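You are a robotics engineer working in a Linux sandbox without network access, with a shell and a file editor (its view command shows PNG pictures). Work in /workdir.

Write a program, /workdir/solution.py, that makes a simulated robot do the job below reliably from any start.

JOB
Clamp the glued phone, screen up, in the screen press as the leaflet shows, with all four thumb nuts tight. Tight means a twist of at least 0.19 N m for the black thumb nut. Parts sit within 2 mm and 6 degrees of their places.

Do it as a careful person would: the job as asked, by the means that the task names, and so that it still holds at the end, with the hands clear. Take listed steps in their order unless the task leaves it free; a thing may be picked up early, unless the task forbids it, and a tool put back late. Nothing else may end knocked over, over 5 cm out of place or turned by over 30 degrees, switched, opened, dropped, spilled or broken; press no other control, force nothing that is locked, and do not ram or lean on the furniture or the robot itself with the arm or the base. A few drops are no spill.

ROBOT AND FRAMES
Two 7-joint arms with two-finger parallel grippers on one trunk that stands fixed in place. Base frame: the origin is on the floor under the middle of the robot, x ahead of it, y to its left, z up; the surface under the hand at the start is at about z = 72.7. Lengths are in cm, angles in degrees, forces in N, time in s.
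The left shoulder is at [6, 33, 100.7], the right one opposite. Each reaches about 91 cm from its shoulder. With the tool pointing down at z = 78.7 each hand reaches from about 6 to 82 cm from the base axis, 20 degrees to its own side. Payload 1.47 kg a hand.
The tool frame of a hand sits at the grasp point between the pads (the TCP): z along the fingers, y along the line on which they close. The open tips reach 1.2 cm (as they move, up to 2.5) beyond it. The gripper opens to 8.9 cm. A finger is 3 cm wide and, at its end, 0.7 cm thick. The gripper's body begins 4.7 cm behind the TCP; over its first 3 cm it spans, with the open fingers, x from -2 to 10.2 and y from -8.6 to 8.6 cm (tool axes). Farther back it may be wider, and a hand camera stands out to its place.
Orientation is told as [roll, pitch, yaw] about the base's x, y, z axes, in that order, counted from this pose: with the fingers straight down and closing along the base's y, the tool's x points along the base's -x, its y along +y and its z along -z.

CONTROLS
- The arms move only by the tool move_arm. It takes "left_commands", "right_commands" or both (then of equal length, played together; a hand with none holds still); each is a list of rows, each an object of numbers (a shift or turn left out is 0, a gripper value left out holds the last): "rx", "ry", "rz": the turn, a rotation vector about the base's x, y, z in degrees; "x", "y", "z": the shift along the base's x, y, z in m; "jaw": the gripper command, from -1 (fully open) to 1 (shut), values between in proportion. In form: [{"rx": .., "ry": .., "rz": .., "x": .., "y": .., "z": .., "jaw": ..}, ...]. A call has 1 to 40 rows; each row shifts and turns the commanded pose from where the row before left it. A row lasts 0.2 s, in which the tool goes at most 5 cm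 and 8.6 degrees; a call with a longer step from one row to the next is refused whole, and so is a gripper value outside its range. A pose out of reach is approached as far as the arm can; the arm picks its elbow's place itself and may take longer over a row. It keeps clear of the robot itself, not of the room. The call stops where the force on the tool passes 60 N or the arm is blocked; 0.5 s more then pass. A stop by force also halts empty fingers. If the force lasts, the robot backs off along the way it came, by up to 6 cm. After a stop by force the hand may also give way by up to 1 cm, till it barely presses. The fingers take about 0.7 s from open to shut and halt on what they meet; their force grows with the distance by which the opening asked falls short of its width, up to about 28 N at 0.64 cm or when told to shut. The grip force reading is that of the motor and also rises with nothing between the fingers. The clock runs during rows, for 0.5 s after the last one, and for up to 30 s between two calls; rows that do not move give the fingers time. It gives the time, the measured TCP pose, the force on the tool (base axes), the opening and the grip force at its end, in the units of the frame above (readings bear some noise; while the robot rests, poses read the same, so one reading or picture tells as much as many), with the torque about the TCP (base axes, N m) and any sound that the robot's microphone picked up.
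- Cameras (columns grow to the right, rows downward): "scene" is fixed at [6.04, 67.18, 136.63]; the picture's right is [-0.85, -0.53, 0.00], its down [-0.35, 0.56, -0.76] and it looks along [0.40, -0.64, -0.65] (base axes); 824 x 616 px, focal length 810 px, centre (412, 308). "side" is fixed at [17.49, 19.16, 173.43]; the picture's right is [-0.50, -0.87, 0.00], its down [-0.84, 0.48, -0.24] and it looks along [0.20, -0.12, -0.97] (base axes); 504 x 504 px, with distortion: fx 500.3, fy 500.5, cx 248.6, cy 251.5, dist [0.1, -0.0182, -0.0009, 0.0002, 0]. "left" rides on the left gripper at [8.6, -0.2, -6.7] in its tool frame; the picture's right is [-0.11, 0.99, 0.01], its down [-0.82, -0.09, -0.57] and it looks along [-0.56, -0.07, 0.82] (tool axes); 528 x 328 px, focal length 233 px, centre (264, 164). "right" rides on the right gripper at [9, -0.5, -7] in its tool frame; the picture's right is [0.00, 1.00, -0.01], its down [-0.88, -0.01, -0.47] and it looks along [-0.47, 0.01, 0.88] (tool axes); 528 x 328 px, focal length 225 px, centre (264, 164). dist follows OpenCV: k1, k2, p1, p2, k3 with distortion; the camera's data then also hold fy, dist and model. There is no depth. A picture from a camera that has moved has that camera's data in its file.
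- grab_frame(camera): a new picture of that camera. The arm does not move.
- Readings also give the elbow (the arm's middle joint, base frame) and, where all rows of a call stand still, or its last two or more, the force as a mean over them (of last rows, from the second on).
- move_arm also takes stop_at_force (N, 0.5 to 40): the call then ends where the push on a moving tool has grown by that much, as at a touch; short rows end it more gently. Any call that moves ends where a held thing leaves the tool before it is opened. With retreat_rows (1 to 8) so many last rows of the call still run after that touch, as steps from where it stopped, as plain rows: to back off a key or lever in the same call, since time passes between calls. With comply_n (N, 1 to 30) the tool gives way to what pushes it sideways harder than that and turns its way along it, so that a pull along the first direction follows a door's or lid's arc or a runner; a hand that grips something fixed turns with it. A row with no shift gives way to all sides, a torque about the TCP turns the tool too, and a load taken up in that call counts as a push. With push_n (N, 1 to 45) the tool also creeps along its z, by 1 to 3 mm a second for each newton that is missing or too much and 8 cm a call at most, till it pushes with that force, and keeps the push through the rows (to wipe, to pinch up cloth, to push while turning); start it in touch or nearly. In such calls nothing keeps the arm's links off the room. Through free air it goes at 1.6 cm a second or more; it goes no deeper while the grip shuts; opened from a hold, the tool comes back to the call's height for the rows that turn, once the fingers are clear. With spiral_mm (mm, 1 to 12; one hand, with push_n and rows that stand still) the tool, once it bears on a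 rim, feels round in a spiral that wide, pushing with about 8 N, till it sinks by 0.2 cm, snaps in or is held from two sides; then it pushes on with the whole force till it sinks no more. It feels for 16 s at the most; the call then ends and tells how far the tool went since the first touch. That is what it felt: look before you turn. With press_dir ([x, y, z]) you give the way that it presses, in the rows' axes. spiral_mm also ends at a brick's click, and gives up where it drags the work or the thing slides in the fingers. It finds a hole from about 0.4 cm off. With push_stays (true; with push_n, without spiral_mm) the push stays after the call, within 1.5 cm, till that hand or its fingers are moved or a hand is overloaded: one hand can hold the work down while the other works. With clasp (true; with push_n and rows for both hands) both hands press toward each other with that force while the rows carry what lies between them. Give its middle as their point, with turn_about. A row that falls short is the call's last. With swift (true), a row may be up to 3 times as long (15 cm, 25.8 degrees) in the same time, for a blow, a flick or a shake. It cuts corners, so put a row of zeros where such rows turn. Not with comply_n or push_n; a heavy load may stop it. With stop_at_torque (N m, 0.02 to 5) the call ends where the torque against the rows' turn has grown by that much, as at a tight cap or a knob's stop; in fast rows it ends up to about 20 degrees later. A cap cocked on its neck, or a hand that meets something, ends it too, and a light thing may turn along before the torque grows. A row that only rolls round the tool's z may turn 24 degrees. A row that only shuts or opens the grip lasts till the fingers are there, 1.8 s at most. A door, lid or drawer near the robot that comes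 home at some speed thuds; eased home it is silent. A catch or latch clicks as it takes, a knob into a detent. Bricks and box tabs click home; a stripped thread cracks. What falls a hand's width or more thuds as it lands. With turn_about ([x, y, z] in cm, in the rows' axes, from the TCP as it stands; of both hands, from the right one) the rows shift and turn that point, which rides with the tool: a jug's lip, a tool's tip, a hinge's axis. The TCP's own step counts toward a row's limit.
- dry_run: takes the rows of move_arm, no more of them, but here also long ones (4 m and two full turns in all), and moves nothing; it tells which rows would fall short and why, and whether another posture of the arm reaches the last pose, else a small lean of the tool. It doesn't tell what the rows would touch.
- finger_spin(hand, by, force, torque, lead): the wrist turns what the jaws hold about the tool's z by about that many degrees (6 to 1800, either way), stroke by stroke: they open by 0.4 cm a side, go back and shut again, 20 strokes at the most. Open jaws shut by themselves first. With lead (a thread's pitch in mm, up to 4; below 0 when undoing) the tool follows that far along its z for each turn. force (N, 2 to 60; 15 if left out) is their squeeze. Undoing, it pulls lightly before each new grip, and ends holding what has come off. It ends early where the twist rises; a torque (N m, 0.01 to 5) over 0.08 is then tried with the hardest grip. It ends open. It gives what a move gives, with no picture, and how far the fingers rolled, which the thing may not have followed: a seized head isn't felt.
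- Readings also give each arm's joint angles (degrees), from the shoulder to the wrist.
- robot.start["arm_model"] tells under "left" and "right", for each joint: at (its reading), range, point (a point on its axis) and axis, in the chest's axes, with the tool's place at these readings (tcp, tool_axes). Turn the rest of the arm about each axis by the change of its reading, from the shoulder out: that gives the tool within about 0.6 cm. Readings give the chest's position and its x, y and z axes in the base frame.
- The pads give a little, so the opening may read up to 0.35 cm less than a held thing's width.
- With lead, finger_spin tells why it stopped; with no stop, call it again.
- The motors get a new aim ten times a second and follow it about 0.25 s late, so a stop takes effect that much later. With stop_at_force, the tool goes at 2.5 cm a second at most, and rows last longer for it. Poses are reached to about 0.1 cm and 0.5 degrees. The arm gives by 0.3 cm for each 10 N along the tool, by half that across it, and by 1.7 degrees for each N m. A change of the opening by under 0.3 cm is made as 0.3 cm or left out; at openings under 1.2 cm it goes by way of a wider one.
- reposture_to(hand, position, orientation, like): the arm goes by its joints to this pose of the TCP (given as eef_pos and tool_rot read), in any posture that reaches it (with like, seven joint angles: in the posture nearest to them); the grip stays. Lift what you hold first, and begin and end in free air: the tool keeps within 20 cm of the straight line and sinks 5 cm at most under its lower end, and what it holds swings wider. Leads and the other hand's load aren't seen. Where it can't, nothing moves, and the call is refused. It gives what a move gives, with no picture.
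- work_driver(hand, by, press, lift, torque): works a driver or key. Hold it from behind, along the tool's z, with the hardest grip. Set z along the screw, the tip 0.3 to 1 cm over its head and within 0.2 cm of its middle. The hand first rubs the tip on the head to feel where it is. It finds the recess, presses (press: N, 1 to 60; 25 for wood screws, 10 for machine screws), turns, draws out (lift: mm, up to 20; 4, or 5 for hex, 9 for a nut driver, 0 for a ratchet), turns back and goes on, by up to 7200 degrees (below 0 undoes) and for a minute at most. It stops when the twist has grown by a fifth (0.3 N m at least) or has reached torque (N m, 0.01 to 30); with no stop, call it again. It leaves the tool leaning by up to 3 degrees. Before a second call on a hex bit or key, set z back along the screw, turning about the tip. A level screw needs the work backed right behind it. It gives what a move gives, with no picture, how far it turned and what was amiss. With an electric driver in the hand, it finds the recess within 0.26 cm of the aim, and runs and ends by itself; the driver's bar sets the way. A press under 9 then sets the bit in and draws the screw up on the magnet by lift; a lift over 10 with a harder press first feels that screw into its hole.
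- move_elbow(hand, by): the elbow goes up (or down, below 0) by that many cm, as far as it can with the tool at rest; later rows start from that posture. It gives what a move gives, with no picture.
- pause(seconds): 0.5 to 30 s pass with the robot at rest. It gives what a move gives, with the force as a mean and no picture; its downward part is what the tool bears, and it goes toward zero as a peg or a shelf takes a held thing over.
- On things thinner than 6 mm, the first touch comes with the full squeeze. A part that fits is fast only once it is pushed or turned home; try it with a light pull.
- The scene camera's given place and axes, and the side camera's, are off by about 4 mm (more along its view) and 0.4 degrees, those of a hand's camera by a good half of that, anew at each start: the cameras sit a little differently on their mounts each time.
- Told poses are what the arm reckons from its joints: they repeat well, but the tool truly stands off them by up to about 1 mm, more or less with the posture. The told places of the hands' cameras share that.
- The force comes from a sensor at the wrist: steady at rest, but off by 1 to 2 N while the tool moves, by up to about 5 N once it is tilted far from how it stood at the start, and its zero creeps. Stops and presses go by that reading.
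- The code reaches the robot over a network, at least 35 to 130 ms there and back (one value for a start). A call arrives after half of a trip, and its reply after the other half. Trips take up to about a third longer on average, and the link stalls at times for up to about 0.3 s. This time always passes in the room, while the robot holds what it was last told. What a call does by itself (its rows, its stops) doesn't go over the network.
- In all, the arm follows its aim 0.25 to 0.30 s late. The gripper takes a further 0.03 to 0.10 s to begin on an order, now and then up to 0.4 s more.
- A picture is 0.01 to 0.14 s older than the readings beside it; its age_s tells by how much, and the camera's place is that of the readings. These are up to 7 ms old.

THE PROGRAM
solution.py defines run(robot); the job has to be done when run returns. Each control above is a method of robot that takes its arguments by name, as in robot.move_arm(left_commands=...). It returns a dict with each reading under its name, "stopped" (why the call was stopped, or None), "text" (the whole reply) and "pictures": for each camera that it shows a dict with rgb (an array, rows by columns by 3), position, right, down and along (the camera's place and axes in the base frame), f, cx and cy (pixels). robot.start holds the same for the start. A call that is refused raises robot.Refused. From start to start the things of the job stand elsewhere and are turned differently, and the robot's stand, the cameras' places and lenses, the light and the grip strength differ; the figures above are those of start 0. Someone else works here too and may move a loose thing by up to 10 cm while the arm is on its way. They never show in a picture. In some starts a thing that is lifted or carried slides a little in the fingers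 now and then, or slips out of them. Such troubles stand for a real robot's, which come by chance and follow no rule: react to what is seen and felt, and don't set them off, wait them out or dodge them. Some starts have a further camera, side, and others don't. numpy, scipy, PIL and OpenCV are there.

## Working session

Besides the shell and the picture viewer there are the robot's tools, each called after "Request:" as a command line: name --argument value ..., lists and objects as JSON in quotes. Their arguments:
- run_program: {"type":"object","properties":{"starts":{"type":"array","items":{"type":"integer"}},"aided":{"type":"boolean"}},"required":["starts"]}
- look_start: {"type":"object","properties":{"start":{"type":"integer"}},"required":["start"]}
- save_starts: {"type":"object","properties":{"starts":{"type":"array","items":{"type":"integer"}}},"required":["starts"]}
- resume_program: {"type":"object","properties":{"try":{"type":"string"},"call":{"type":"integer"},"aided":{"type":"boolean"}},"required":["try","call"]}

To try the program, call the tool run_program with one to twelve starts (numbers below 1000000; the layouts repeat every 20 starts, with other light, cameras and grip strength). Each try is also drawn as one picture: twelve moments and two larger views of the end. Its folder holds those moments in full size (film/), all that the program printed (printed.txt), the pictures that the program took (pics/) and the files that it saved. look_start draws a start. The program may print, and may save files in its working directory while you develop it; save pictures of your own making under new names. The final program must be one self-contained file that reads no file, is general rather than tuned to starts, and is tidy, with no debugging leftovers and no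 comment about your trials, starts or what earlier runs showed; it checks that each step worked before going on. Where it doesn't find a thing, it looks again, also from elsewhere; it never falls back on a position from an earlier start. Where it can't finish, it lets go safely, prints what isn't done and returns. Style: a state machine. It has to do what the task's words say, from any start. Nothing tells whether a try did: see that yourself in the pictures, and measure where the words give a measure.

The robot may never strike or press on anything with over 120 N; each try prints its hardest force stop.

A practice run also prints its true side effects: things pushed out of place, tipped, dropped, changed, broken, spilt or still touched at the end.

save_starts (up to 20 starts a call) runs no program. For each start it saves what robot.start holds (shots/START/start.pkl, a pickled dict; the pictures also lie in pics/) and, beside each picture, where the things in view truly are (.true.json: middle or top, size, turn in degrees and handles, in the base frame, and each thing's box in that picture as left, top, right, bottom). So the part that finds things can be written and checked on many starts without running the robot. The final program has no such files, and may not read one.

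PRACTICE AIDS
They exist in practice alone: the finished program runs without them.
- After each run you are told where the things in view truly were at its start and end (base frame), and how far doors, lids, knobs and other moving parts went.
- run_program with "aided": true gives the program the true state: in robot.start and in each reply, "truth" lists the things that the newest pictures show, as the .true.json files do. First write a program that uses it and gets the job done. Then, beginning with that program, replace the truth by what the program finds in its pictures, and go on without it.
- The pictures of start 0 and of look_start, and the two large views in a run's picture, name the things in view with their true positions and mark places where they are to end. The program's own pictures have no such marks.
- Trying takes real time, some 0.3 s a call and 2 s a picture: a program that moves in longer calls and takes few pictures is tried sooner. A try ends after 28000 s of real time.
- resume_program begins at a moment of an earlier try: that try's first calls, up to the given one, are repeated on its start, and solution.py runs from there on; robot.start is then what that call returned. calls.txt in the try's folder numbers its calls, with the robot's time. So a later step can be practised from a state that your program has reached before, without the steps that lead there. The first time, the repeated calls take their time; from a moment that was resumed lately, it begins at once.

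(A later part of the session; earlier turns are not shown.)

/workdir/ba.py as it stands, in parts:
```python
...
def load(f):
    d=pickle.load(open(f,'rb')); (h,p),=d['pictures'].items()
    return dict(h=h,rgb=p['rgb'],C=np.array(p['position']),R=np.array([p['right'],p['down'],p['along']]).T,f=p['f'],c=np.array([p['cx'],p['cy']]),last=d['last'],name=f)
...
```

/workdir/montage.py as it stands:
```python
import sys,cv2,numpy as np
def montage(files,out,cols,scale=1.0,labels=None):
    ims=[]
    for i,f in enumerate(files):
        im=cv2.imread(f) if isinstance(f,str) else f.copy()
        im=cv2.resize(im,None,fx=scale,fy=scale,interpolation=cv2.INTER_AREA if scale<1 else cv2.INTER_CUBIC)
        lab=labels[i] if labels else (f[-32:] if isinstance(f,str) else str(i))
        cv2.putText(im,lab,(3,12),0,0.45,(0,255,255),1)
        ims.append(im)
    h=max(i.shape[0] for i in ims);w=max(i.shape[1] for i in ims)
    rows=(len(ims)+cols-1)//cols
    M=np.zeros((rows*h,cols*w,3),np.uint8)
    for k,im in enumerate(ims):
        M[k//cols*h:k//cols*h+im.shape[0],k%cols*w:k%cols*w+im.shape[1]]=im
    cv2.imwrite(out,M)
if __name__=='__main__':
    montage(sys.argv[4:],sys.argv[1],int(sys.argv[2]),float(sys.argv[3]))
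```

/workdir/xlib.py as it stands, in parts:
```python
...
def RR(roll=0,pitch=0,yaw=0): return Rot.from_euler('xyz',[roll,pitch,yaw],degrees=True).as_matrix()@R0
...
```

Request:
run_program --starts '[1,5,8,9,10,13]'

```text
start 1: the program ran to its end; ended at 35 s after 24 calls; force stops 0; side effects: none; picture: runs/006_start1/film.png
truly, at the start (base frame, cm): brass dowel middle [52.6, -2.2, 75.9], turned 177.0 degrees; brass dowel middle [81.5, -1.7, 75.9], turned 37.0 degrees; blue mould middle [71.9, 8.3, 75.8], turned 93.0 degrees; glued phone middle [71.6, 17.1, 75.8], turned 82.0 degrees; foam pad middle [73.0, 25.0, 75.7], turned -95.0 degrees; clear pressure plate middle [71.8, -22.7, 76.9], turned -20.0 degrees; red stop sleeve middle [52.3, 17.2, 74.7], turned 146.0 degrees; white washer middle [60.6, -15.5, 75.6], turned 77.0 degrees; red stop sleeve middle [53.3, 21.1, 74.7], turned 20.0 degrees; white washer middle [60.1, -21.7, 75.6], turned -103.0 degrees; red stop sleeve middle [62.9, 16.2, 75.5], turned 178.0 degrees; white washer middle [59.6, -27.8, 75.6], turned -82.0 degrees; red stop sleeve middle [56.5, 29.2, 75.5], turned 133.0 degrees; white washer middle [59.2, -34.0, 75.6], turned 71.0 degrees; black thumb nut middle [56.3, -41.0, 74.5], turned 91.0 degrees; black thumb nut middle [52.0, -13.6, 75.3], turned -36.0 degrees
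truly, at the end (base frame, cm): brass dowel middle [52.6, -2.2, 75.9], turned 177.0 degrees; brass dowel middle [81.5, -1.7, 75.9], turned 37.0 degrees; blue mould middle [71.9, 8.3, 75.8], turned 93.0 degrees; glued phone middle [71.6, 17.1, 75.8], turned 82.0 degrees; foam pad middle [73.0, 25.0, 75.7], turned -95.0 degrees; clear pressure plate middle [71.8, -22.7, 76.9], turned -20.0 degrees; red stop sleeve middle [52.3, 17.2, 74.7], turned 146.0 degrees; white washer middle [60.6, -15.5, 75.6], turned 77.0 degrees; red stop sleeve middle [53.3, 21.1, 74.7], turned 20.0 degrees; white washer middle [60.1, -21.7, 75.6], turned -103.0 degrees; red stop sleeve middle [62.9, 16.2, 75.5], turned 178.0 degrees; white washer middle [59.6, -27.8, 75.6], turned -82.0 degrees; red stop sleeve middle [56.5, 29.2, 75.5], turned 133.0 degrees; white washer middle [59.2, -34.0, 75.6], turned 71.0 degrees; black thumb nut middle [56.3, -41.0, 74.5], turned 91.0 degrees; black thumb nut middle [52.0, -13.6, 75.3], turned -36.0 degrees
[-12.0, -42.3, -1.9, 140.0, 0.9, 72.6, -13.7] 7.4 None
[-17.0, -42.3, 1.5, 140.0, 3.7, 72.7, -16.4] 11.0 None

start 5: the program ran to its end; ended at 34 s after 24 calls; force stops 0; side effects: none; picture: runs/006_start5/film.png
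truly, at the start (base frame, cm): brass dowel middle [73.5, -16.8, 72.5], turned 77.0 degrees; brass dowel middle [49.9, -7.8, 74.2], turned 165.0 degrees; blue mould middle [65.2, -4.9, 74.1], turned 73.0 degrees; glued phone middle [65.5, 4.0, 74.1], turned 88.0 degrees; foam pad middle [67.8, 12.1, 74.0], turned -103.0 degrees; clear pressure plate middle [60.5, -41.0, 74.8], turned 143.0 degrees; red stop sleeve middle [54.6, 4.0, 73.8], turned 102.0 degrees; white washer middle [50.5, -24.5, 73.9], turned -106.0 degrees; red stop sleeve middle [47.5, 12.3, 73.1], turned -72.0 degrees; white washer middle [49.2, -30.2, 73.9], turned 74.0 degrees; red stop sleeve middle [41.2, -14.8, 73.1], turned -43.0 degrees; white washer middle [47.8, -35.9, 73.9], turned -83.0 degrees; red stop sleeve middle [50.2, 20.8, 73.1], turned 96.0 degrees; white washer middle [46.5, -41.6, 73.9], turned 69.0 degrees; black thumb nut middle [60.7, -27.7, 73.6], turned 8.0 degrees; black thumb nut middle [37.2, -47.9, 72.9], turned 73.0 degrees
truly, at the end (base frame, cm): brass dowel middle [73.5, -16.8, 72.5], turned 77.0 degrees; brass dowel middle [49.9, -7.8, 74.2], turned 165.0 degrees; blue mould middle [65.2, -4.9, 74.1], turned 73.0 degrees; glued phone middle [65.5, 4.0, 74.1], turned 88.0 degrees; foam pad middle [67.8, 12.1, 74.0], turned -103.0 degrees; clear pressure plate middle [60.5, -41.0, 74.8], turned 143.0 degrees; red stop sleeve middle [54.6, 4.0, 73.8], turned 102.0 degrees; white washer middle [50.5, -24.5, 73.9], turned -106.0 degrees; red stop sleeve middle [47.5, 12.3, 73.1], turned -72.0 degrees; white washer middle [49.2, -30.2, 73.9], turned 74.0 degrees; red stop sleeve middle [41.2, -14.8, 73.1], turned -43.0 degrees; white washer middle [47.8, -35.9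, 73.9], turned -83.0 degrees; red stop sleeve middle [50.2, 20.8, 73.1], turned 96.0 degrees; white washer middle [46.5, -41.6, 73.9], turned 69.0 degrees; black thumb nut middle [60.7, -27.7, 73.6], turned 8.0 degrees; black thumb nut middle [37.2, -47.9, 72.9], turned 73.0 degrees
[-16.9, -42.4, 1.4, 140.1, 3.7, 72.7, -16.7] 6.8 None
[-17.3, -42.4, 1.6, 140.1, 4.0, 72.7, -16.8] 10.1 None

start 8: the program ran to its end; ended at 34 s after 24 calls; force stops 0; side effects: none; picture: runs/006_start8/film.png
truly, at the start (base frame, cm): brass dowel middle [37.1, 14.5, 75.7], turned 151.0 degrees; brass dowel middle [33.4, -51.5, 74.1], turned -180.0 degrees; blue mould middle [52.3, -6.2, 75.6], turned 69.0 degrees; glued phone middle [54.0, 1.8, 75.6], turned 74.0 degrees; foam pad middle [53.8, 10.8, 75.5], turned -95.0 degrees; clear pressure plate middle [53.6, -41.5, 76.4], turned 143.0 degrees; red stop sleeve middle [35.3, 18.6, 74.6], turned 69.0 degrees; white washer middle [41.9, -27.8, 75.4], turned 83.0 degrees; red stop sleeve middle [57.4, 17.1, 74.6], turned -140.0 degrees; white washer middle [41.4, -33.6, 75.4], turned 88.0 degrees; red stop sleeve middle [43.4, 7.3, 75.4], turned 73.0 degrees; white washer middle [40.9, -39.4, 75.4], turned -92.0 degrees; red stop sleeve middle [33.7, 5.9, 74.6], turned 123.0 degrees; white washer middle [40.4, -45.2, 75.4], turned 67.0 degrees; black thumb nut middle [36.4, -31.8, 75.3], turned 130.0 degrees; black thumb nut middle [29.1, -46.8, 74.4], turned 112.0 degrees
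truly, at the end (base frame, cm): brass dowel middle [37.1, 14.5, 75.7], turned 151.0 degrees; brass dowel middle [33.4, -51.5, 74.1], turned -180.0 degrees; blue mould middle [52.3, -6.2, 75.6], turned 69.0 degrees; glued phone middle [54.0, 1.8, 75.6], turned 74.0 degrees; foam pad middle [53.8, 10.8, 75.5], turned -95.0 degrees; clear pressure plate middle [53.6, -41.5, 76.4], turned 143.0 degrees; red stop sleeve middle [35.3, 18.6, 74.6], turned 69.0 degrees; white washer middle [41.9, -27.8, 75.4], turned 83.0 degrees; red stop sleeve middle [57.4, 17.1, 74.6], turned -140.0 degrees; white washer middle [41.4, -33.6, 75.4], turned 88.0 degrees; red stop sleeve middle [43.4, 7.3, 75.4], turned 73.0 degrees; white washer middle [40.9, -39.4, 75.4], turned -92.0 degrees; red stop sleeve middle [33.7, 5.9, 74.6], turned 123.0 degrees; white washer middle [40.4, -45.2, 75.4], turned 67.0 degrees; black thumb nut middle [36.4, -31.8, 75.3], turned 130.0 degrees; black thumb nut middle [29.1, -46.8, 74.4], turned 112.0 degrees
[-17.0, -42.4, 1.3, 140.0, 3.9, 72.7, -16.7] 7.2 None
[-16.6, -42.3, 1.2, 139.9, 3.5, 72.7, -16.5] 10.8 None

start 9: the program ran to its end; ended at 36 s after 24 calls; force stops 0; side effects: none; picture: runs/006_start9/film.png
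truly, at the start (base frame, cm): brass dowel middle [38.3, -15.1, 74.2], turned -18.0 degrees; brass dowel middle [31.9, 6.7, 73.4], turned -29.0 degrees; blue mould middle [51.2, 10.2, 74.0], turned 102.0 degrees; glued phone middle [51.4, 18.6, 74.0], turned 104.0 degrees; foam pad middle [48.3, 25.9, 73.9], turned -80.0 degrees; clear pressure plate middle [57.8, -17.9, 75.1], turned 25.0 degrees; red stop sleeve middle [62.0, 22.2, 72.9], turned 101.0 degrees; white washer middle [46.8, -14.0, 73.8], turned -65.0 degrees; red stop sleeve middle [62.3, 14.1, 73.1], turned 29.0 degrees; white washer middle [47.9, -19.7, 73.8], turned 97.0 degrees; red stop sleeve middle [41.7, 14.1, 73.8], turned 100.0 degrees; white washer middle [48.9, -25.4, 73.8], turned -65.0 degrees; red stop sleeve middle [32.8, 1.4, 73.1], turned -117.0 degrees; white washer middle [49.9, -31.0, 73.8], turned 108.0 degrees; black thumb nut middle [42.6, -29.1, 73.6], turned -70.0 degrees; black thumb nut middle [56.0, -32.8, 73.6], turned -98.0 degrees
truly, at the end (base frame, cm): brass dowel middle [38.3, -15.1, 74.2], turned -18.0 degrees; brass dowel middle [31.9, 6.7, 73.4], turned -29.0 degrees; blue mould middle [51.2, 10.2, 74.0], turned 102.0 degrees; glued phone middle [51.4, 18.6, 74.0], turned 104.0 degrees; foam pad middle [48.3, 25.9, 73.9], turned -80.0 degrees; clear pressure plate middle [57.8, -17.9, 75.1], turned 25.0 degrees; red stop sleeve middle [62.0, 22.2, 72.9], turned 101.0 degrees; white washer middle [46.8, -14.0, 73.8], turned -65.0 degrees; red stop sleeve middle [62.3, 14.1, 73.1], turned 29.0 degrees; white washer middle [47.9, -19.7, 73.8], turned 97.0 degrees; red stop sleeve middle [41.7, 14.1, 73.8], turned 100.0 degrees; white washer middle [48.9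, -25.4, 73.8], turned -65.0 degrees; red stop sleeve middle [32.8, 1.4, 73.1], turned -117.0 degrees; white washer middle [49.9, -31.0, 73.8], turned 108.0 degrees; black thumb nut middle [42.6, -29.1, 73.6], turned -70.0 degrees; black thumb nut middle [56.0, -32.8, 73.6], turned -98.0 degrees
[-16.9, -42.3, 1.3, 139.9, 3.8, 72.8, -16.5] 7.4 None
[-17.1, -42.2, 1.4, 139.9, 4.0, 72.8, -16.7] 10.8 None

start 10: the program ran to its end; ended at 37 s after 24 calls; force stops 0; side effects: none; picture: runs/006_start10/film.png
truly, at the start (base frame, cm): brass dowel middle [44.4, -16.5, 73.7], turned -32.0 degrees; brass dowel middle [51.0, -46.6, 73.7], turned 5.0 degrees; blue mould middle [64.1, 2.3, 74.3], turned 95.0 degrees; glued phone middle [65.3, 10.6, 74.3], turned 85.0 degrees; foam pad middle [61.9, 20.1, 74.2], turned -87.0 degrees; clear pressure plate middle [66.1, -41.7, 74.6], turned 145.0 degrees; red stop sleeve middle [76.1, 11.9, 73.2], turned 81.0 degrees; white washer middle [55.7, -20.5, 74.2], turned -89.0 degrees; red stop sleeve middle [46.3, 19.7, 74.1], turned -141.0 degrees; white washer middle [55.9, -26.3, 74.2], turned -104.0 degrees; red stop sleeve middle [43.9, -4.3, 73.4], turned 60.0 degrees; white washer middle [56.3, -32.3, 74.2], turned 94.0 degrees; red stop sleeve middle [43.8, 11.4, 73.4], turned -103.0 degrees; white washer middle [56.7, -38.2, 74.2], turned -71.0 degrees; black thumb nut middle [60.9, -24.6, 73.9], turned 126.0 degrees; black thumb nut middle [44.6, -22.1, 73.1], turned 158.0 degrees
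truly, at the end (base frame, cm): brass dowel middle [44.4, -16.5, 73.7], turned -32.0 degrees; brass dowel middle [51.0, -46.6, 73.7], turned 5.0 degrees; blue mould middle [64.1, 2.3, 74.3], turned 95.0 degrees; glued phone middle [65.3, 10.6, 74.3], turned 85.0 degrees; foam pad middle [61.9, 20.1, 74.2], turned -87.0 degrees; clear pressure plate middle [66.1, -41.7, 74.6], turned 145.0 degrees; red stop sleeve middle [76.1, 11.9, 73.2], turned 81.0 degrees; white washer middle [55.7, -20.5, 74.2], turned -89.0 degrees; red stop sleeve middle [46.3, 19.7, 74.1], turned -141.0 degrees; white washer middle [55.9, -26.3, 74.2], turned -104.0 degrees; red stop sleeve middle [43.9, -4.3, 73.4], turned 60.0 degrees; white washer middle [56.3, -32.3, 74.2], turned 94.0 degrees; red stop sleeve middle [43.8, 11.4, 73.4], turned -103.0 degrees; white washer middle [56.7, -38.2, 74.2], turned -71.0 degrees; black thumb nut middle [60.9, -24.6, 73.9], turned 126.0 degrees; black thumb nut middle [44.6, -22.1, 73.1], turned 158.0 degrees
[-13.0, -42.2, -1.4, 139.8, 1.5, 72.8, -14.5] 9.6 None
[-17.1, -42.3, 1.6, 140.0, 3.8, 72.8, -16.7] 13.1 None

start 13: the program ran to its end; ended at 36 s after 24 calls; force stops 0; side effects: none; picture: runs/006_start13/film.png
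truly, at the start (base frame, cm): brass dowel middle [38.6, -8.7, 75.6], turned -147.0 degrees; brass dowel middle [36.5, -42.2, 74.8], turned -174.0 degrees; blue mould middle [52.8, 3.8, 75.5], turned 77.0 degrees; glued phone middle [53.7, 13.3, 75.5], turned -113.0 degrees; foam pad middle [56.1, 23.0, 75.4], turned -98.0 degrees; clear pressure plate middle [49.4, -35.0, 76.2], turned 110.0 degrees; red stop sleeve middle [62.4, -8.4, 75.2], turned 42.0 degrees; white washer middle [41.4, -17.2, 75.3], turned -117.0 degrees; red stop sleeve middle [43.5, 23.4, 75.2], turned 73.0 degrees; white washer middle [40.6, -23.3, 75.3], turned 60.0 degrees; red stop sleeve middle [39.4, 16.2, 75.2], turned -155.0 degrees; white washer middle [39.8, -29.5, 75.3], turned 92.0 degrees; red stop sleeve middle [34.4, 8.5, 74.4], turned 131.0 degrees; white washer middle [38.8, -35.7, 75.3], turned -107.0 degrees; black thumb nut middle [51.9, -19.9, 75.0], turned 144.0 degrees; black thumb nut middle [29.7, -35.1, 75.0], turned -99.0 degrees
truly, at the end (base frame, cm): brass dowel middle [38.6, -8.7, 75.6], turned -147.0 degrees; brass dowel middle [36.5, -42.2, 74.8], turned -174.0 degrees; blue mould middle [52.8, 3.8, 75.5], turned 77.0 degrees; glued phone middle [53.7, 13.3, 75.5], turned -113.0 degrees; foam pad middle [56.1, 23.0, 75.4], turned -98.0 degrees; clear pressure plate middle [49.4, -35.0, 76.2], turned 110.0 degrees; red stop sleeve middle [62.4, -8.4, 75.2], turned 42.0 degrees; white washer middle [41.4, -17.2, 75.3], turned -117.0 degrees; red stop sleeve middle [43.5, 23.4, 75.2], turned 73.0 degrees; white washer middle [40.6, -23.3, 75.3], turned 60.0 degrees; red stop sleeve middle [39.4, 16.2, 75.2], turned -155.0 degrees; white washer middle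 [39.8, -29.5, 75.3], turned 92.0 degrees; red stop sleeve middle [34.4, 8.5, 74.4], turned 131.0 degrees; white washer middle [38.8, -35.7, 75.3], turned -107.0 degrees; black thumb nut middle [51.9, -19.9, 75.0], turned 144.0 degrees; black thumb nut middle [29.7, -35.1, 75.0], turned -99.0 degrees
[-16.7, -42.3, 1.2, 140.0, 3.6, 72.7, -16.4] 8.1 None
[-13.3, -42.2, -1.1, 139.9, 1.8, 72.7, -14.7] 11.9 None
```

```bash
cd /workdir; python3 - <<'E'
import pickle
from montage import montage
ims=[];L=[]
for s in (1,5,8,9,10,13):
    for n in ('l0','l2','r0','r1'):
        d=pickle.load(open(f'runs/006_start{s}/{n}.pkl','rb'));p,=d['pictures'].values();ims.append(p['rgb'][...,::-1]);L.append(f'{s} {n}')
montage(ims,'tmp/a.png',4,0.9,L)
E
```

```text
(no output)
```

View /workdir/tmp/a.png

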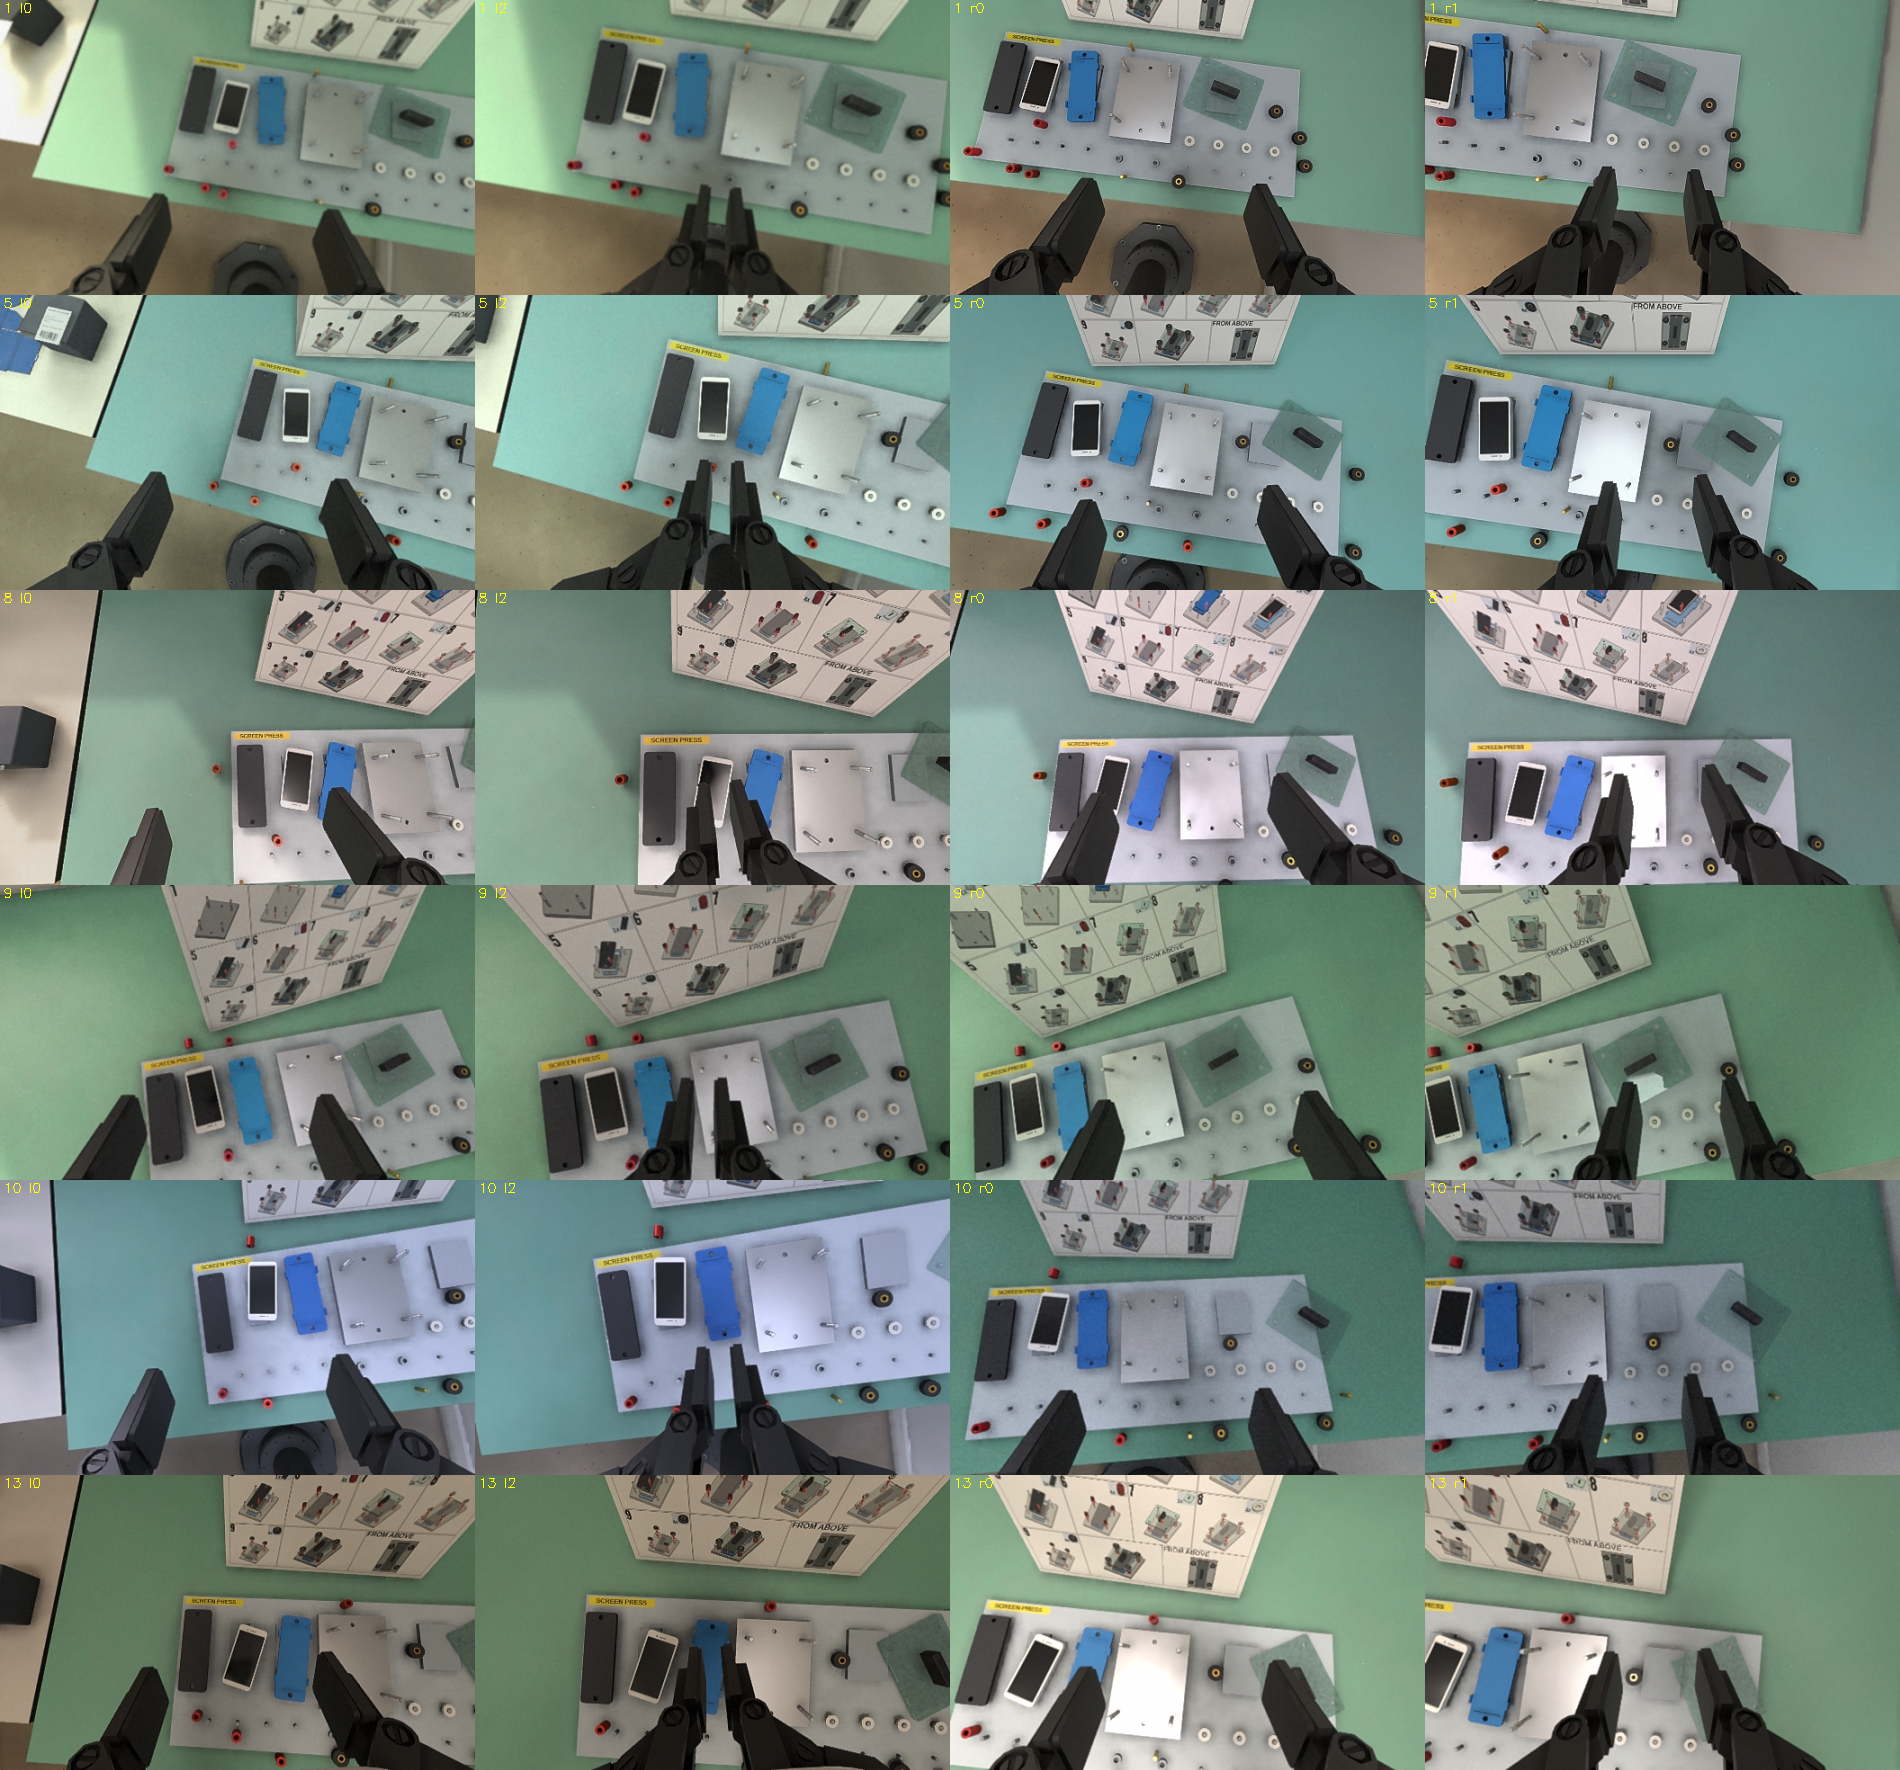

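```bash
mkdir -p /workdir/src; cd /workdir; cat > fingfit.py <<'E'
import pickle,glob,numpy as np,cv2
from montage import montage
from xlib import RR
from scipy.spatial.transform import Rotation as Rot
np.set_printoptions(precision=3,suppress=True,linewidth=200)
G={}
def add(s,h,p,rd):
    R=RR(*rd[h+'_tool_rot']);C=R.T@(np.array(p['position'])-rd[h+'_eef_pos']);A=R.T@np.array([p['right'],p['down'],p['along']]).T
    g=G.setdefault((s,h),dict(C=C,A=A,f=p['f'],v=[],x=np.zeros(6)))
    g['v'].append((cv2.GaussianBlur(p['rgb'].astype(np.float32).mean(2),(0,0),.6),rd[h+'_width']))
for f in sorted(glob.glob('shots/*/start.pkl')):
    d=pickle.load(open(f,'rb'))
    for h in('left','right'): add(int(f.split('/')[1]),h,d['pictures'][h],d)
for f in sorted(glob.glob('runs/006*/[lr]?.pkl')+glob.glob('runs/004*/j*.pkl')):
    d=pickle.load(open(f,'rb'));(h,p),=d['pictures'].items()
    if d['last'][h+'_width']>.5: add(int(f.split('/')[1].split('start')[1]),h,p,d['last'])
P=dict(xf=-1.5,yi=0,zi=0,xt=1.5,yo=.65,xo=1.55,yo2=.85,xo2=1.55,L=5.5,c=.9,top=2.49,k=1)
def seg(a,b,n):
    a=np.array(a,float);b=np.array(b,float);t=(np.arange(n)+.5)/n;return np.c_[a+t[:,None]*(b-a),np.tile((b-a)/np.linalg.norm(b-a),(n,1))]
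def model(p,w):
    p=type('P',(),p);T=p.top-p.L+np.sqrt(p.L**2-(w/2-p.c)**2);y=w/2*p.k
    E=np.vstack([seg([p.xf,y+p.yi,T-3.2],[p.xf,y+p.yi,T-.5],20),seg([-1.1,y+p.yi,T],[1.0,y+p.yi,T],14),seg([p.xt,y+.27,T],[p.xt,y+.52,T],5),seg([p.xo,y+p.yo,T-.4],[p.xo,y+p.yo,T-1.3],10),seg([p.xo2,y+p.yo2,T-2.0],[p.xo2,y+p.yo2,T-3.1],12)])
    return np.vstack([E,E*[1,-1,1,-1,1,-1]])
def pj(g,x,Q):
    q=(Q-g['C']-x[:3])@Rot.from_rotvec(x[3:],degrees=True).as_matrix()@g['A'];return q[:,:2]/q[:,2:]*g['f']+[263.5,163.5]
def grad(im,uv,n,d):
    t=np.c_[n[:,1],-n[:,0]];Gd=uv[:,None]+d[None,:,None]*n[:,None]
    return sum(cv2.remap(im,*(Gd+k*t[:,None]).astype(np.float32).transpose(2,0,1),cv2.INTER_CUBIC,borderMode=1) for k in(-1,0,1))/3
def un(g,x,E):
    uv=pj(g,x,E[:,:3]);t=pj(g,x,E[:,:3]+.01*E[:,3:])-uv;t/=np.linalg.norm(t,axis=1)[:,None];return uv,np.c_[t[:,1],-t[:,0]]
for g in G.values():
    im,w=g['v'][0];E=model(P,w);best=-1e9;sm=np.log(cv2.GaussianBlur(im,(0,0),1.5)+10)
    for dz in (-.6,-.3,0,.3,.6):
      for dx in np.arange(-.8,.81,.1):
        for dy in np.arange(-.8,.81,.1):
            x=np.r_[g['A']@[dx,dy,dz],0,0,0];uv,n=un(g,x,E);a=np.clip((uv+2*n).round().astype(int),0,[527,327]);b=np.clip((uv-2*n).round().astype(int),0,[527,327])
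            sc=(sm[a[:,1],a[:,0]]-sm[b[:,1],b[:,0]]).mean()
            if sc>best: best=sc;g['x']=x
keys=[k for k in P if k not in('zi',)]
for it,s in enumerate((3,3,2,1.5,1,1,1,1)):
    Hs=np.eye(len(keys))*(1e6 if it<1 else 10);gs=np.zeros(len(keys));EE=[]
    for g in G.values():
        J=[];r=[];W=[]
        for im,w in g['v']:
            E=model(P,w);uv,n=un(g,g['x'],E);d=np.arange(-6,6.01,.25);pr=grad(im,uv,n,d);gr=pr[:,4:]-pr[:,:-4];d=d[2:-2]
            pk=np.zeros_like(gr);pk[:,1:-1]=(gr[:,1:-1]>=gr[:,2:])&(gr[:,1:-1]>=gr[:,:-2])
            k=np.clip(np.argmax(pk*gr*np.exp(-d**2/2/s**2),1),1,len(d)-2);i=np.arange(len(k));a,b,c=gr[i,k-1],gr[i,k],gr[i,k+1]
            dd=np.clip(d[k]+.125*(a-c)/np.minimum(a-2*b+c,-1e-6),-6,6);ww=np.clip((b-3)/8,0,1)**2/(1+(dd/(.4*s))**2)/.06*(uv[:,1]<323)
            J.append(np.array([((pj(g,g['x']+e*1e-4,E[:,:3])-uv)*n).sum(1)/1e-4 for e in np.eye(6)]+[np.ones(len(n))]+[((pj(g,g['x'],model(dict(P,**{k:P[k]+1e-4}),w)[:,:3])-uv)*n).sum(1)/1e-4 for k in keys]).T);r.append(dd);W.append(ww)
            EE.append((w,np.where(ww>3,dd-g.get('b',0),np.nan)))
        J=np.vstack(J);r=np.concatenate(r);W=np.concatenate(W);H=J.T@(J*W[:,None]);b=J.T@(W*r)
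        pri=1/np.array([.25]*3+[.25]*3+[.15])**2;H[:7,:7]+=np.diag(pri);b[:6]-=pri[:6]*g['x'];Hi=np.linalg.inv(H[:7,:7])
        Hs+=H[7:,7:]-H[7:,:7]@Hi@H[:7,7:];gs+=b[7:]-H[7:,:7]@Hi@b[:7];g['t']=(Hi,H[:7,7:],b[:7])
    dp=np.linalg.solve(Hs,gs)
    for k,d in zip(keys,dp): P[k]+=d
    for g in G.values(): Hi,B,b=g['t'];d=Hi@(b-B@dp);g['x']=g['x']+d[:6];g['b']=d[6]
print({k:round(float(v),3) for k,v in P.items()},np.sqrt(np.diag(np.linalg.inv(Hs))))
for lo,hi in((8,9),(6,7),(4,5),(0,3)):
    e=np.array([e for w,e in EE if lo<w<hi]);ix=np.cumsum([0,20,14,5,10,12,20,14,5,10,12]);print(lo,np.nanstd(e).round(2),np.array([np.nanmean(e[:,a:b]) for a,b in zip(ix,ix[1:])]))
X=np.array([np.r_[g['A'].T@g['x'][:3],g['x'][3:],g['b']] for g in G.values()]);print(len(X),X.mean(0),X.std(0),abs(X).max(0))
for k,g in G.items():
    if len(g['v'])>1: print(k,g['A'].T@g['x'][:3],g['A'].T@g['x'][3:],round(g['b'],2),np.sqrt(np.diag(g['t'][0])))
E
time python3 fingfit.py
```

```text
{'xf': -0.276, 'yi': 0.016, 'zi': 0.0, 'xt': 2.369, 'yo': 0.623, 'xo': 2.474, 'yo2': 1.247, 'xo2': 1.749, 'L': 5.792, 'c': 0.943, 'top': 1.528, 'k': 0.895} [0.151 0.001 0.109 0.01  0.107 0.021 0.118 0.065 0.009 0.137 0.015]
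8 0.15 [-0.039 -0.009 -0.013 -0.018 -0.002 -0.018  0.     0.002  0.015 -0.002]
6 0.2 [ 0.064 -0.003 -0.008 -0.045 -0.076  0.073  0.006 -0.006  0.002 -0.058]
4 0.18 [ 0.081 -0.019  0.038 -0.006 -0.03   0.103 -0.045 -0.034 -0.066 -0.04 ]
0 0.23 [-0.026 -0.135  0.041  0.037  0.023 -0.019 -0.136  0.001  0.026  0.027]
64 [-0.027  0.003  0.004 -0.001  0.219  0.029 -0.073] [0.115 0.115 0.247 0.165 0.128 0.15  0.108] [0.283 0.25  0.581 0.457 0.594 0.488 0.331]
(0, 'right') [ 0.068 -0.076  0.147] [ 0.156 -0.148  0.062] -0.01 [0.006 0.006 0.01  0.024 0.065 0.025 0.013]
(1, 'left') [-0.028  0.107 -0.101] [0.234 0.017 0.025] -0.14 [0.007 0.008 0.012 0.029 0.077 0.032 0.016]
(1, 'right') [ 0.044  0.005 -0.165] [ 0.214 -0.199  0.041] 0.1 [0.006 0.007 0.011 0.028 0.069 0.03  0.014]
(10, 'left') [-0.074  0.212 -0.014] [ 0.262 -0.    -0.16 ] -0.04 [0.006 0.007 0.01  0.025 0.064 0.028 0.013]
(10, 'right') [ 0.042  0.201 -0.357] [0.41  0.009 0.083] -0.05 [0.007 0.006 0.01  0.024 0.063 0.026 0.014]
(13, 'left') [ 0.012  0.239 -0.408] [ 0.387 -0.127  0.102] 0.08 [0.007 0.007 0.01  0.027 0.064 0.029 0.013]
(13, 'right') [ 0.182  0.179 -0.095] [ 0.179 -0.633  0.221] -0.05 [0.006 0.007 0.009 0.026 0.059 0.026 0.013]
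(5, 'left') [-0.08   0.124  0.1  ] [ 0.187  0.029 -0.02 ] 0.0 [0.006 0.007 0.009 0.026 0.061 0.028 0.014]
(5, 'right') [-0.03  -0.174  0.081] [ 0.307  0.101 -0.039] 0.04 [0.006 0.007 0.011 0.025 0.065 0.027 0.013]
(8, 'left') [-0.131 -0.009 -0.068] [ 0.479  0.138 -0.086] 0.08 [0.008 0.007 0.012 0.028 0.077 0.03  0.015]
(8, 'right') [ 0.068 -0.002  0.178] [ 0.361 -0.055  0.328] -0.05 [0.005 0.006 0.009 0.026 0.059 0.028 0.013]
(9, 'left') [ 0.035 -0.087 -0.034] [ 0.143 -0.081 -0.183] -0.07 [0.006 0.006 0.01  0.024 0.065 0.026 0.014]
(9, 'right') [ 0.036  0.017 -0.179] [ 0.23  -0.201 -0.052] -0.01 [0.006 0.006 0.01  0.023 0.064 0.025 0.015]
real	0m8.745s
user	0m8.715s
sys	0m0.128s
```

```bash
cd /workdir; sed -i "s/not in('zi',)/not in('zi','k')/; s/pri=1\/np.array(\[.25\]\*3+\[.25\]\*3+\[.15\])\*\*2;H\[:7,:7\]+=np.diag(pri);b\[:6\]-=pri\[:6\]\*g\['x'\]/PR=np.diag(1\/np.array([.12,.12,.25]+[.18]*3+[.15])**2);PR[:3,:3]=g['A']@PR[:3,:3]@g['A'].T;H[:7,:7]+=PR;b[:6]-=PR[:6,:6]@g['x']/" fingfit.py; python3 fingfit.py | cut -c1-150; python3 fingfit.py | head -1 | cut -c150-
```

```text
{'xf': -1.368, 'yi': 0.017, 'zi': 0.0, 'xt': 1.577, 'yo': 0.693, 'xo': 1.7, 'yo2': 1.391, 'xo2': 0.894, 'L': 5.366, 'c': 0.927, 'top': 2.474, 'k': 1.0
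8 0.13 [-0.03  -0.006  0.004 -0.01  -0.004 -0.011 -0.006  0.013  0.016  0.013]
6 0.18 [ 0.065  0.021 -0.049 -0.06  -0.075  0.086  0.032 -0.051 -0.01  -0.06 ]
4 0.15 [ 0.073  0.058  0.032 -0.017 -0.025  0.101  0.012 -0.037 -0.07  -0.041]
0 0.21 [-0.033 -0.065  0.028  0.045  0.033 -0.025 -0.037 -0.008  0.036  0.051]
64 [-0.018 -0.001  0.007 -0.     0.094  0.039 -0.043] [0.123 0.12  0.268 0.156 0.099 0.148 0.11 ] [0.265 0.283 0.655 0.432 0.393 0.464 0.303]
(0, 'right') [ 0.033 -0.09   0.134] [ 0.03  -0.199  0.065] 0.02 [0.007 0.007 0.011 0.026 0.064 0.026 0.012]
(1, 'left') [-0.073  0.071 -0.102] [0.095 0.001 0.033] -0.12 [0.008 0.009 0.013 0.03  0.075 0.032 0.015]
(1, 'right') [ 0.076  0.004 -0.145] [ 0.068 -0.201  0.03 ] 0.13 [0.008 0.009 0.012 0.031 0.071 0.032 0.014]
(10, 'left') [-0.036  0.186 -0.041] [ 0.088  0.034 -0.141] -0.01 [0.007 0.008 0.011 0.026 0.064 0.028 0.013]
(10, 'right') [ 0.105  0.205 -0.374] [0.258 0.009 0.078] -0.02 [0.007 0.008 0.01  0.026 0.062 0.027 0.014]
(13, 'left') [ 0.051  0.283 -0.441] [ 0.261 -0.079  0.11 ] 0.11 [0.008 0.009 0.011 0.03  0.066 0.031 0.013]
(13, 'right') [ 0.177  0.246 -0.108] [ 0.049 -0.603  0.203] -0.02 [0.007 0.008 0.009 0.027 0.058 0.027 0.013]
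(5, 'left') [-0.064  0.16   0.127] [ 0.071  0.035 -0.003] 0.03 [0.007 0.008 0.01  0.028 0.062 0.029 0.013]
(5, 'right') [-0.041 -0.195  0.063] [ 0.166  0.077 -0.036] 0.08 [0.007 0.008 0.011 0.027 0.066 0.028 0.013]
(8, 'left') [-0.224 -0.03  -0.092] [ 0.34   0.165 -0.097] 0.1 [0.008 0.009 0.012 0.029 0.073 0.031 0.015]
(8, 'right') [0.043 0.046 0.268] [ 0.228 -0.059  0.332] -0.02 [0.006 0.008 0.009 0.027 0.06  0.028 0.013]
(9, 'left') [ 0.04  -0.079 -0.035] [ 0.06  -0.058 -0.198] -0.04 [0.007 0.007 0.01  0.025 0.063 0.026 0.013]
(9, 'right') [ 0.032 -0.003 -0.186] [ 0.065 -0.224 -0.036] 0.03 [0.007 0.007 0.01  0.025 0.062 0.026 0.014]
0} [0.02  0.001 0.02  0.001 0.02  0.001 0.02  0.018 0.008 0.028]
```

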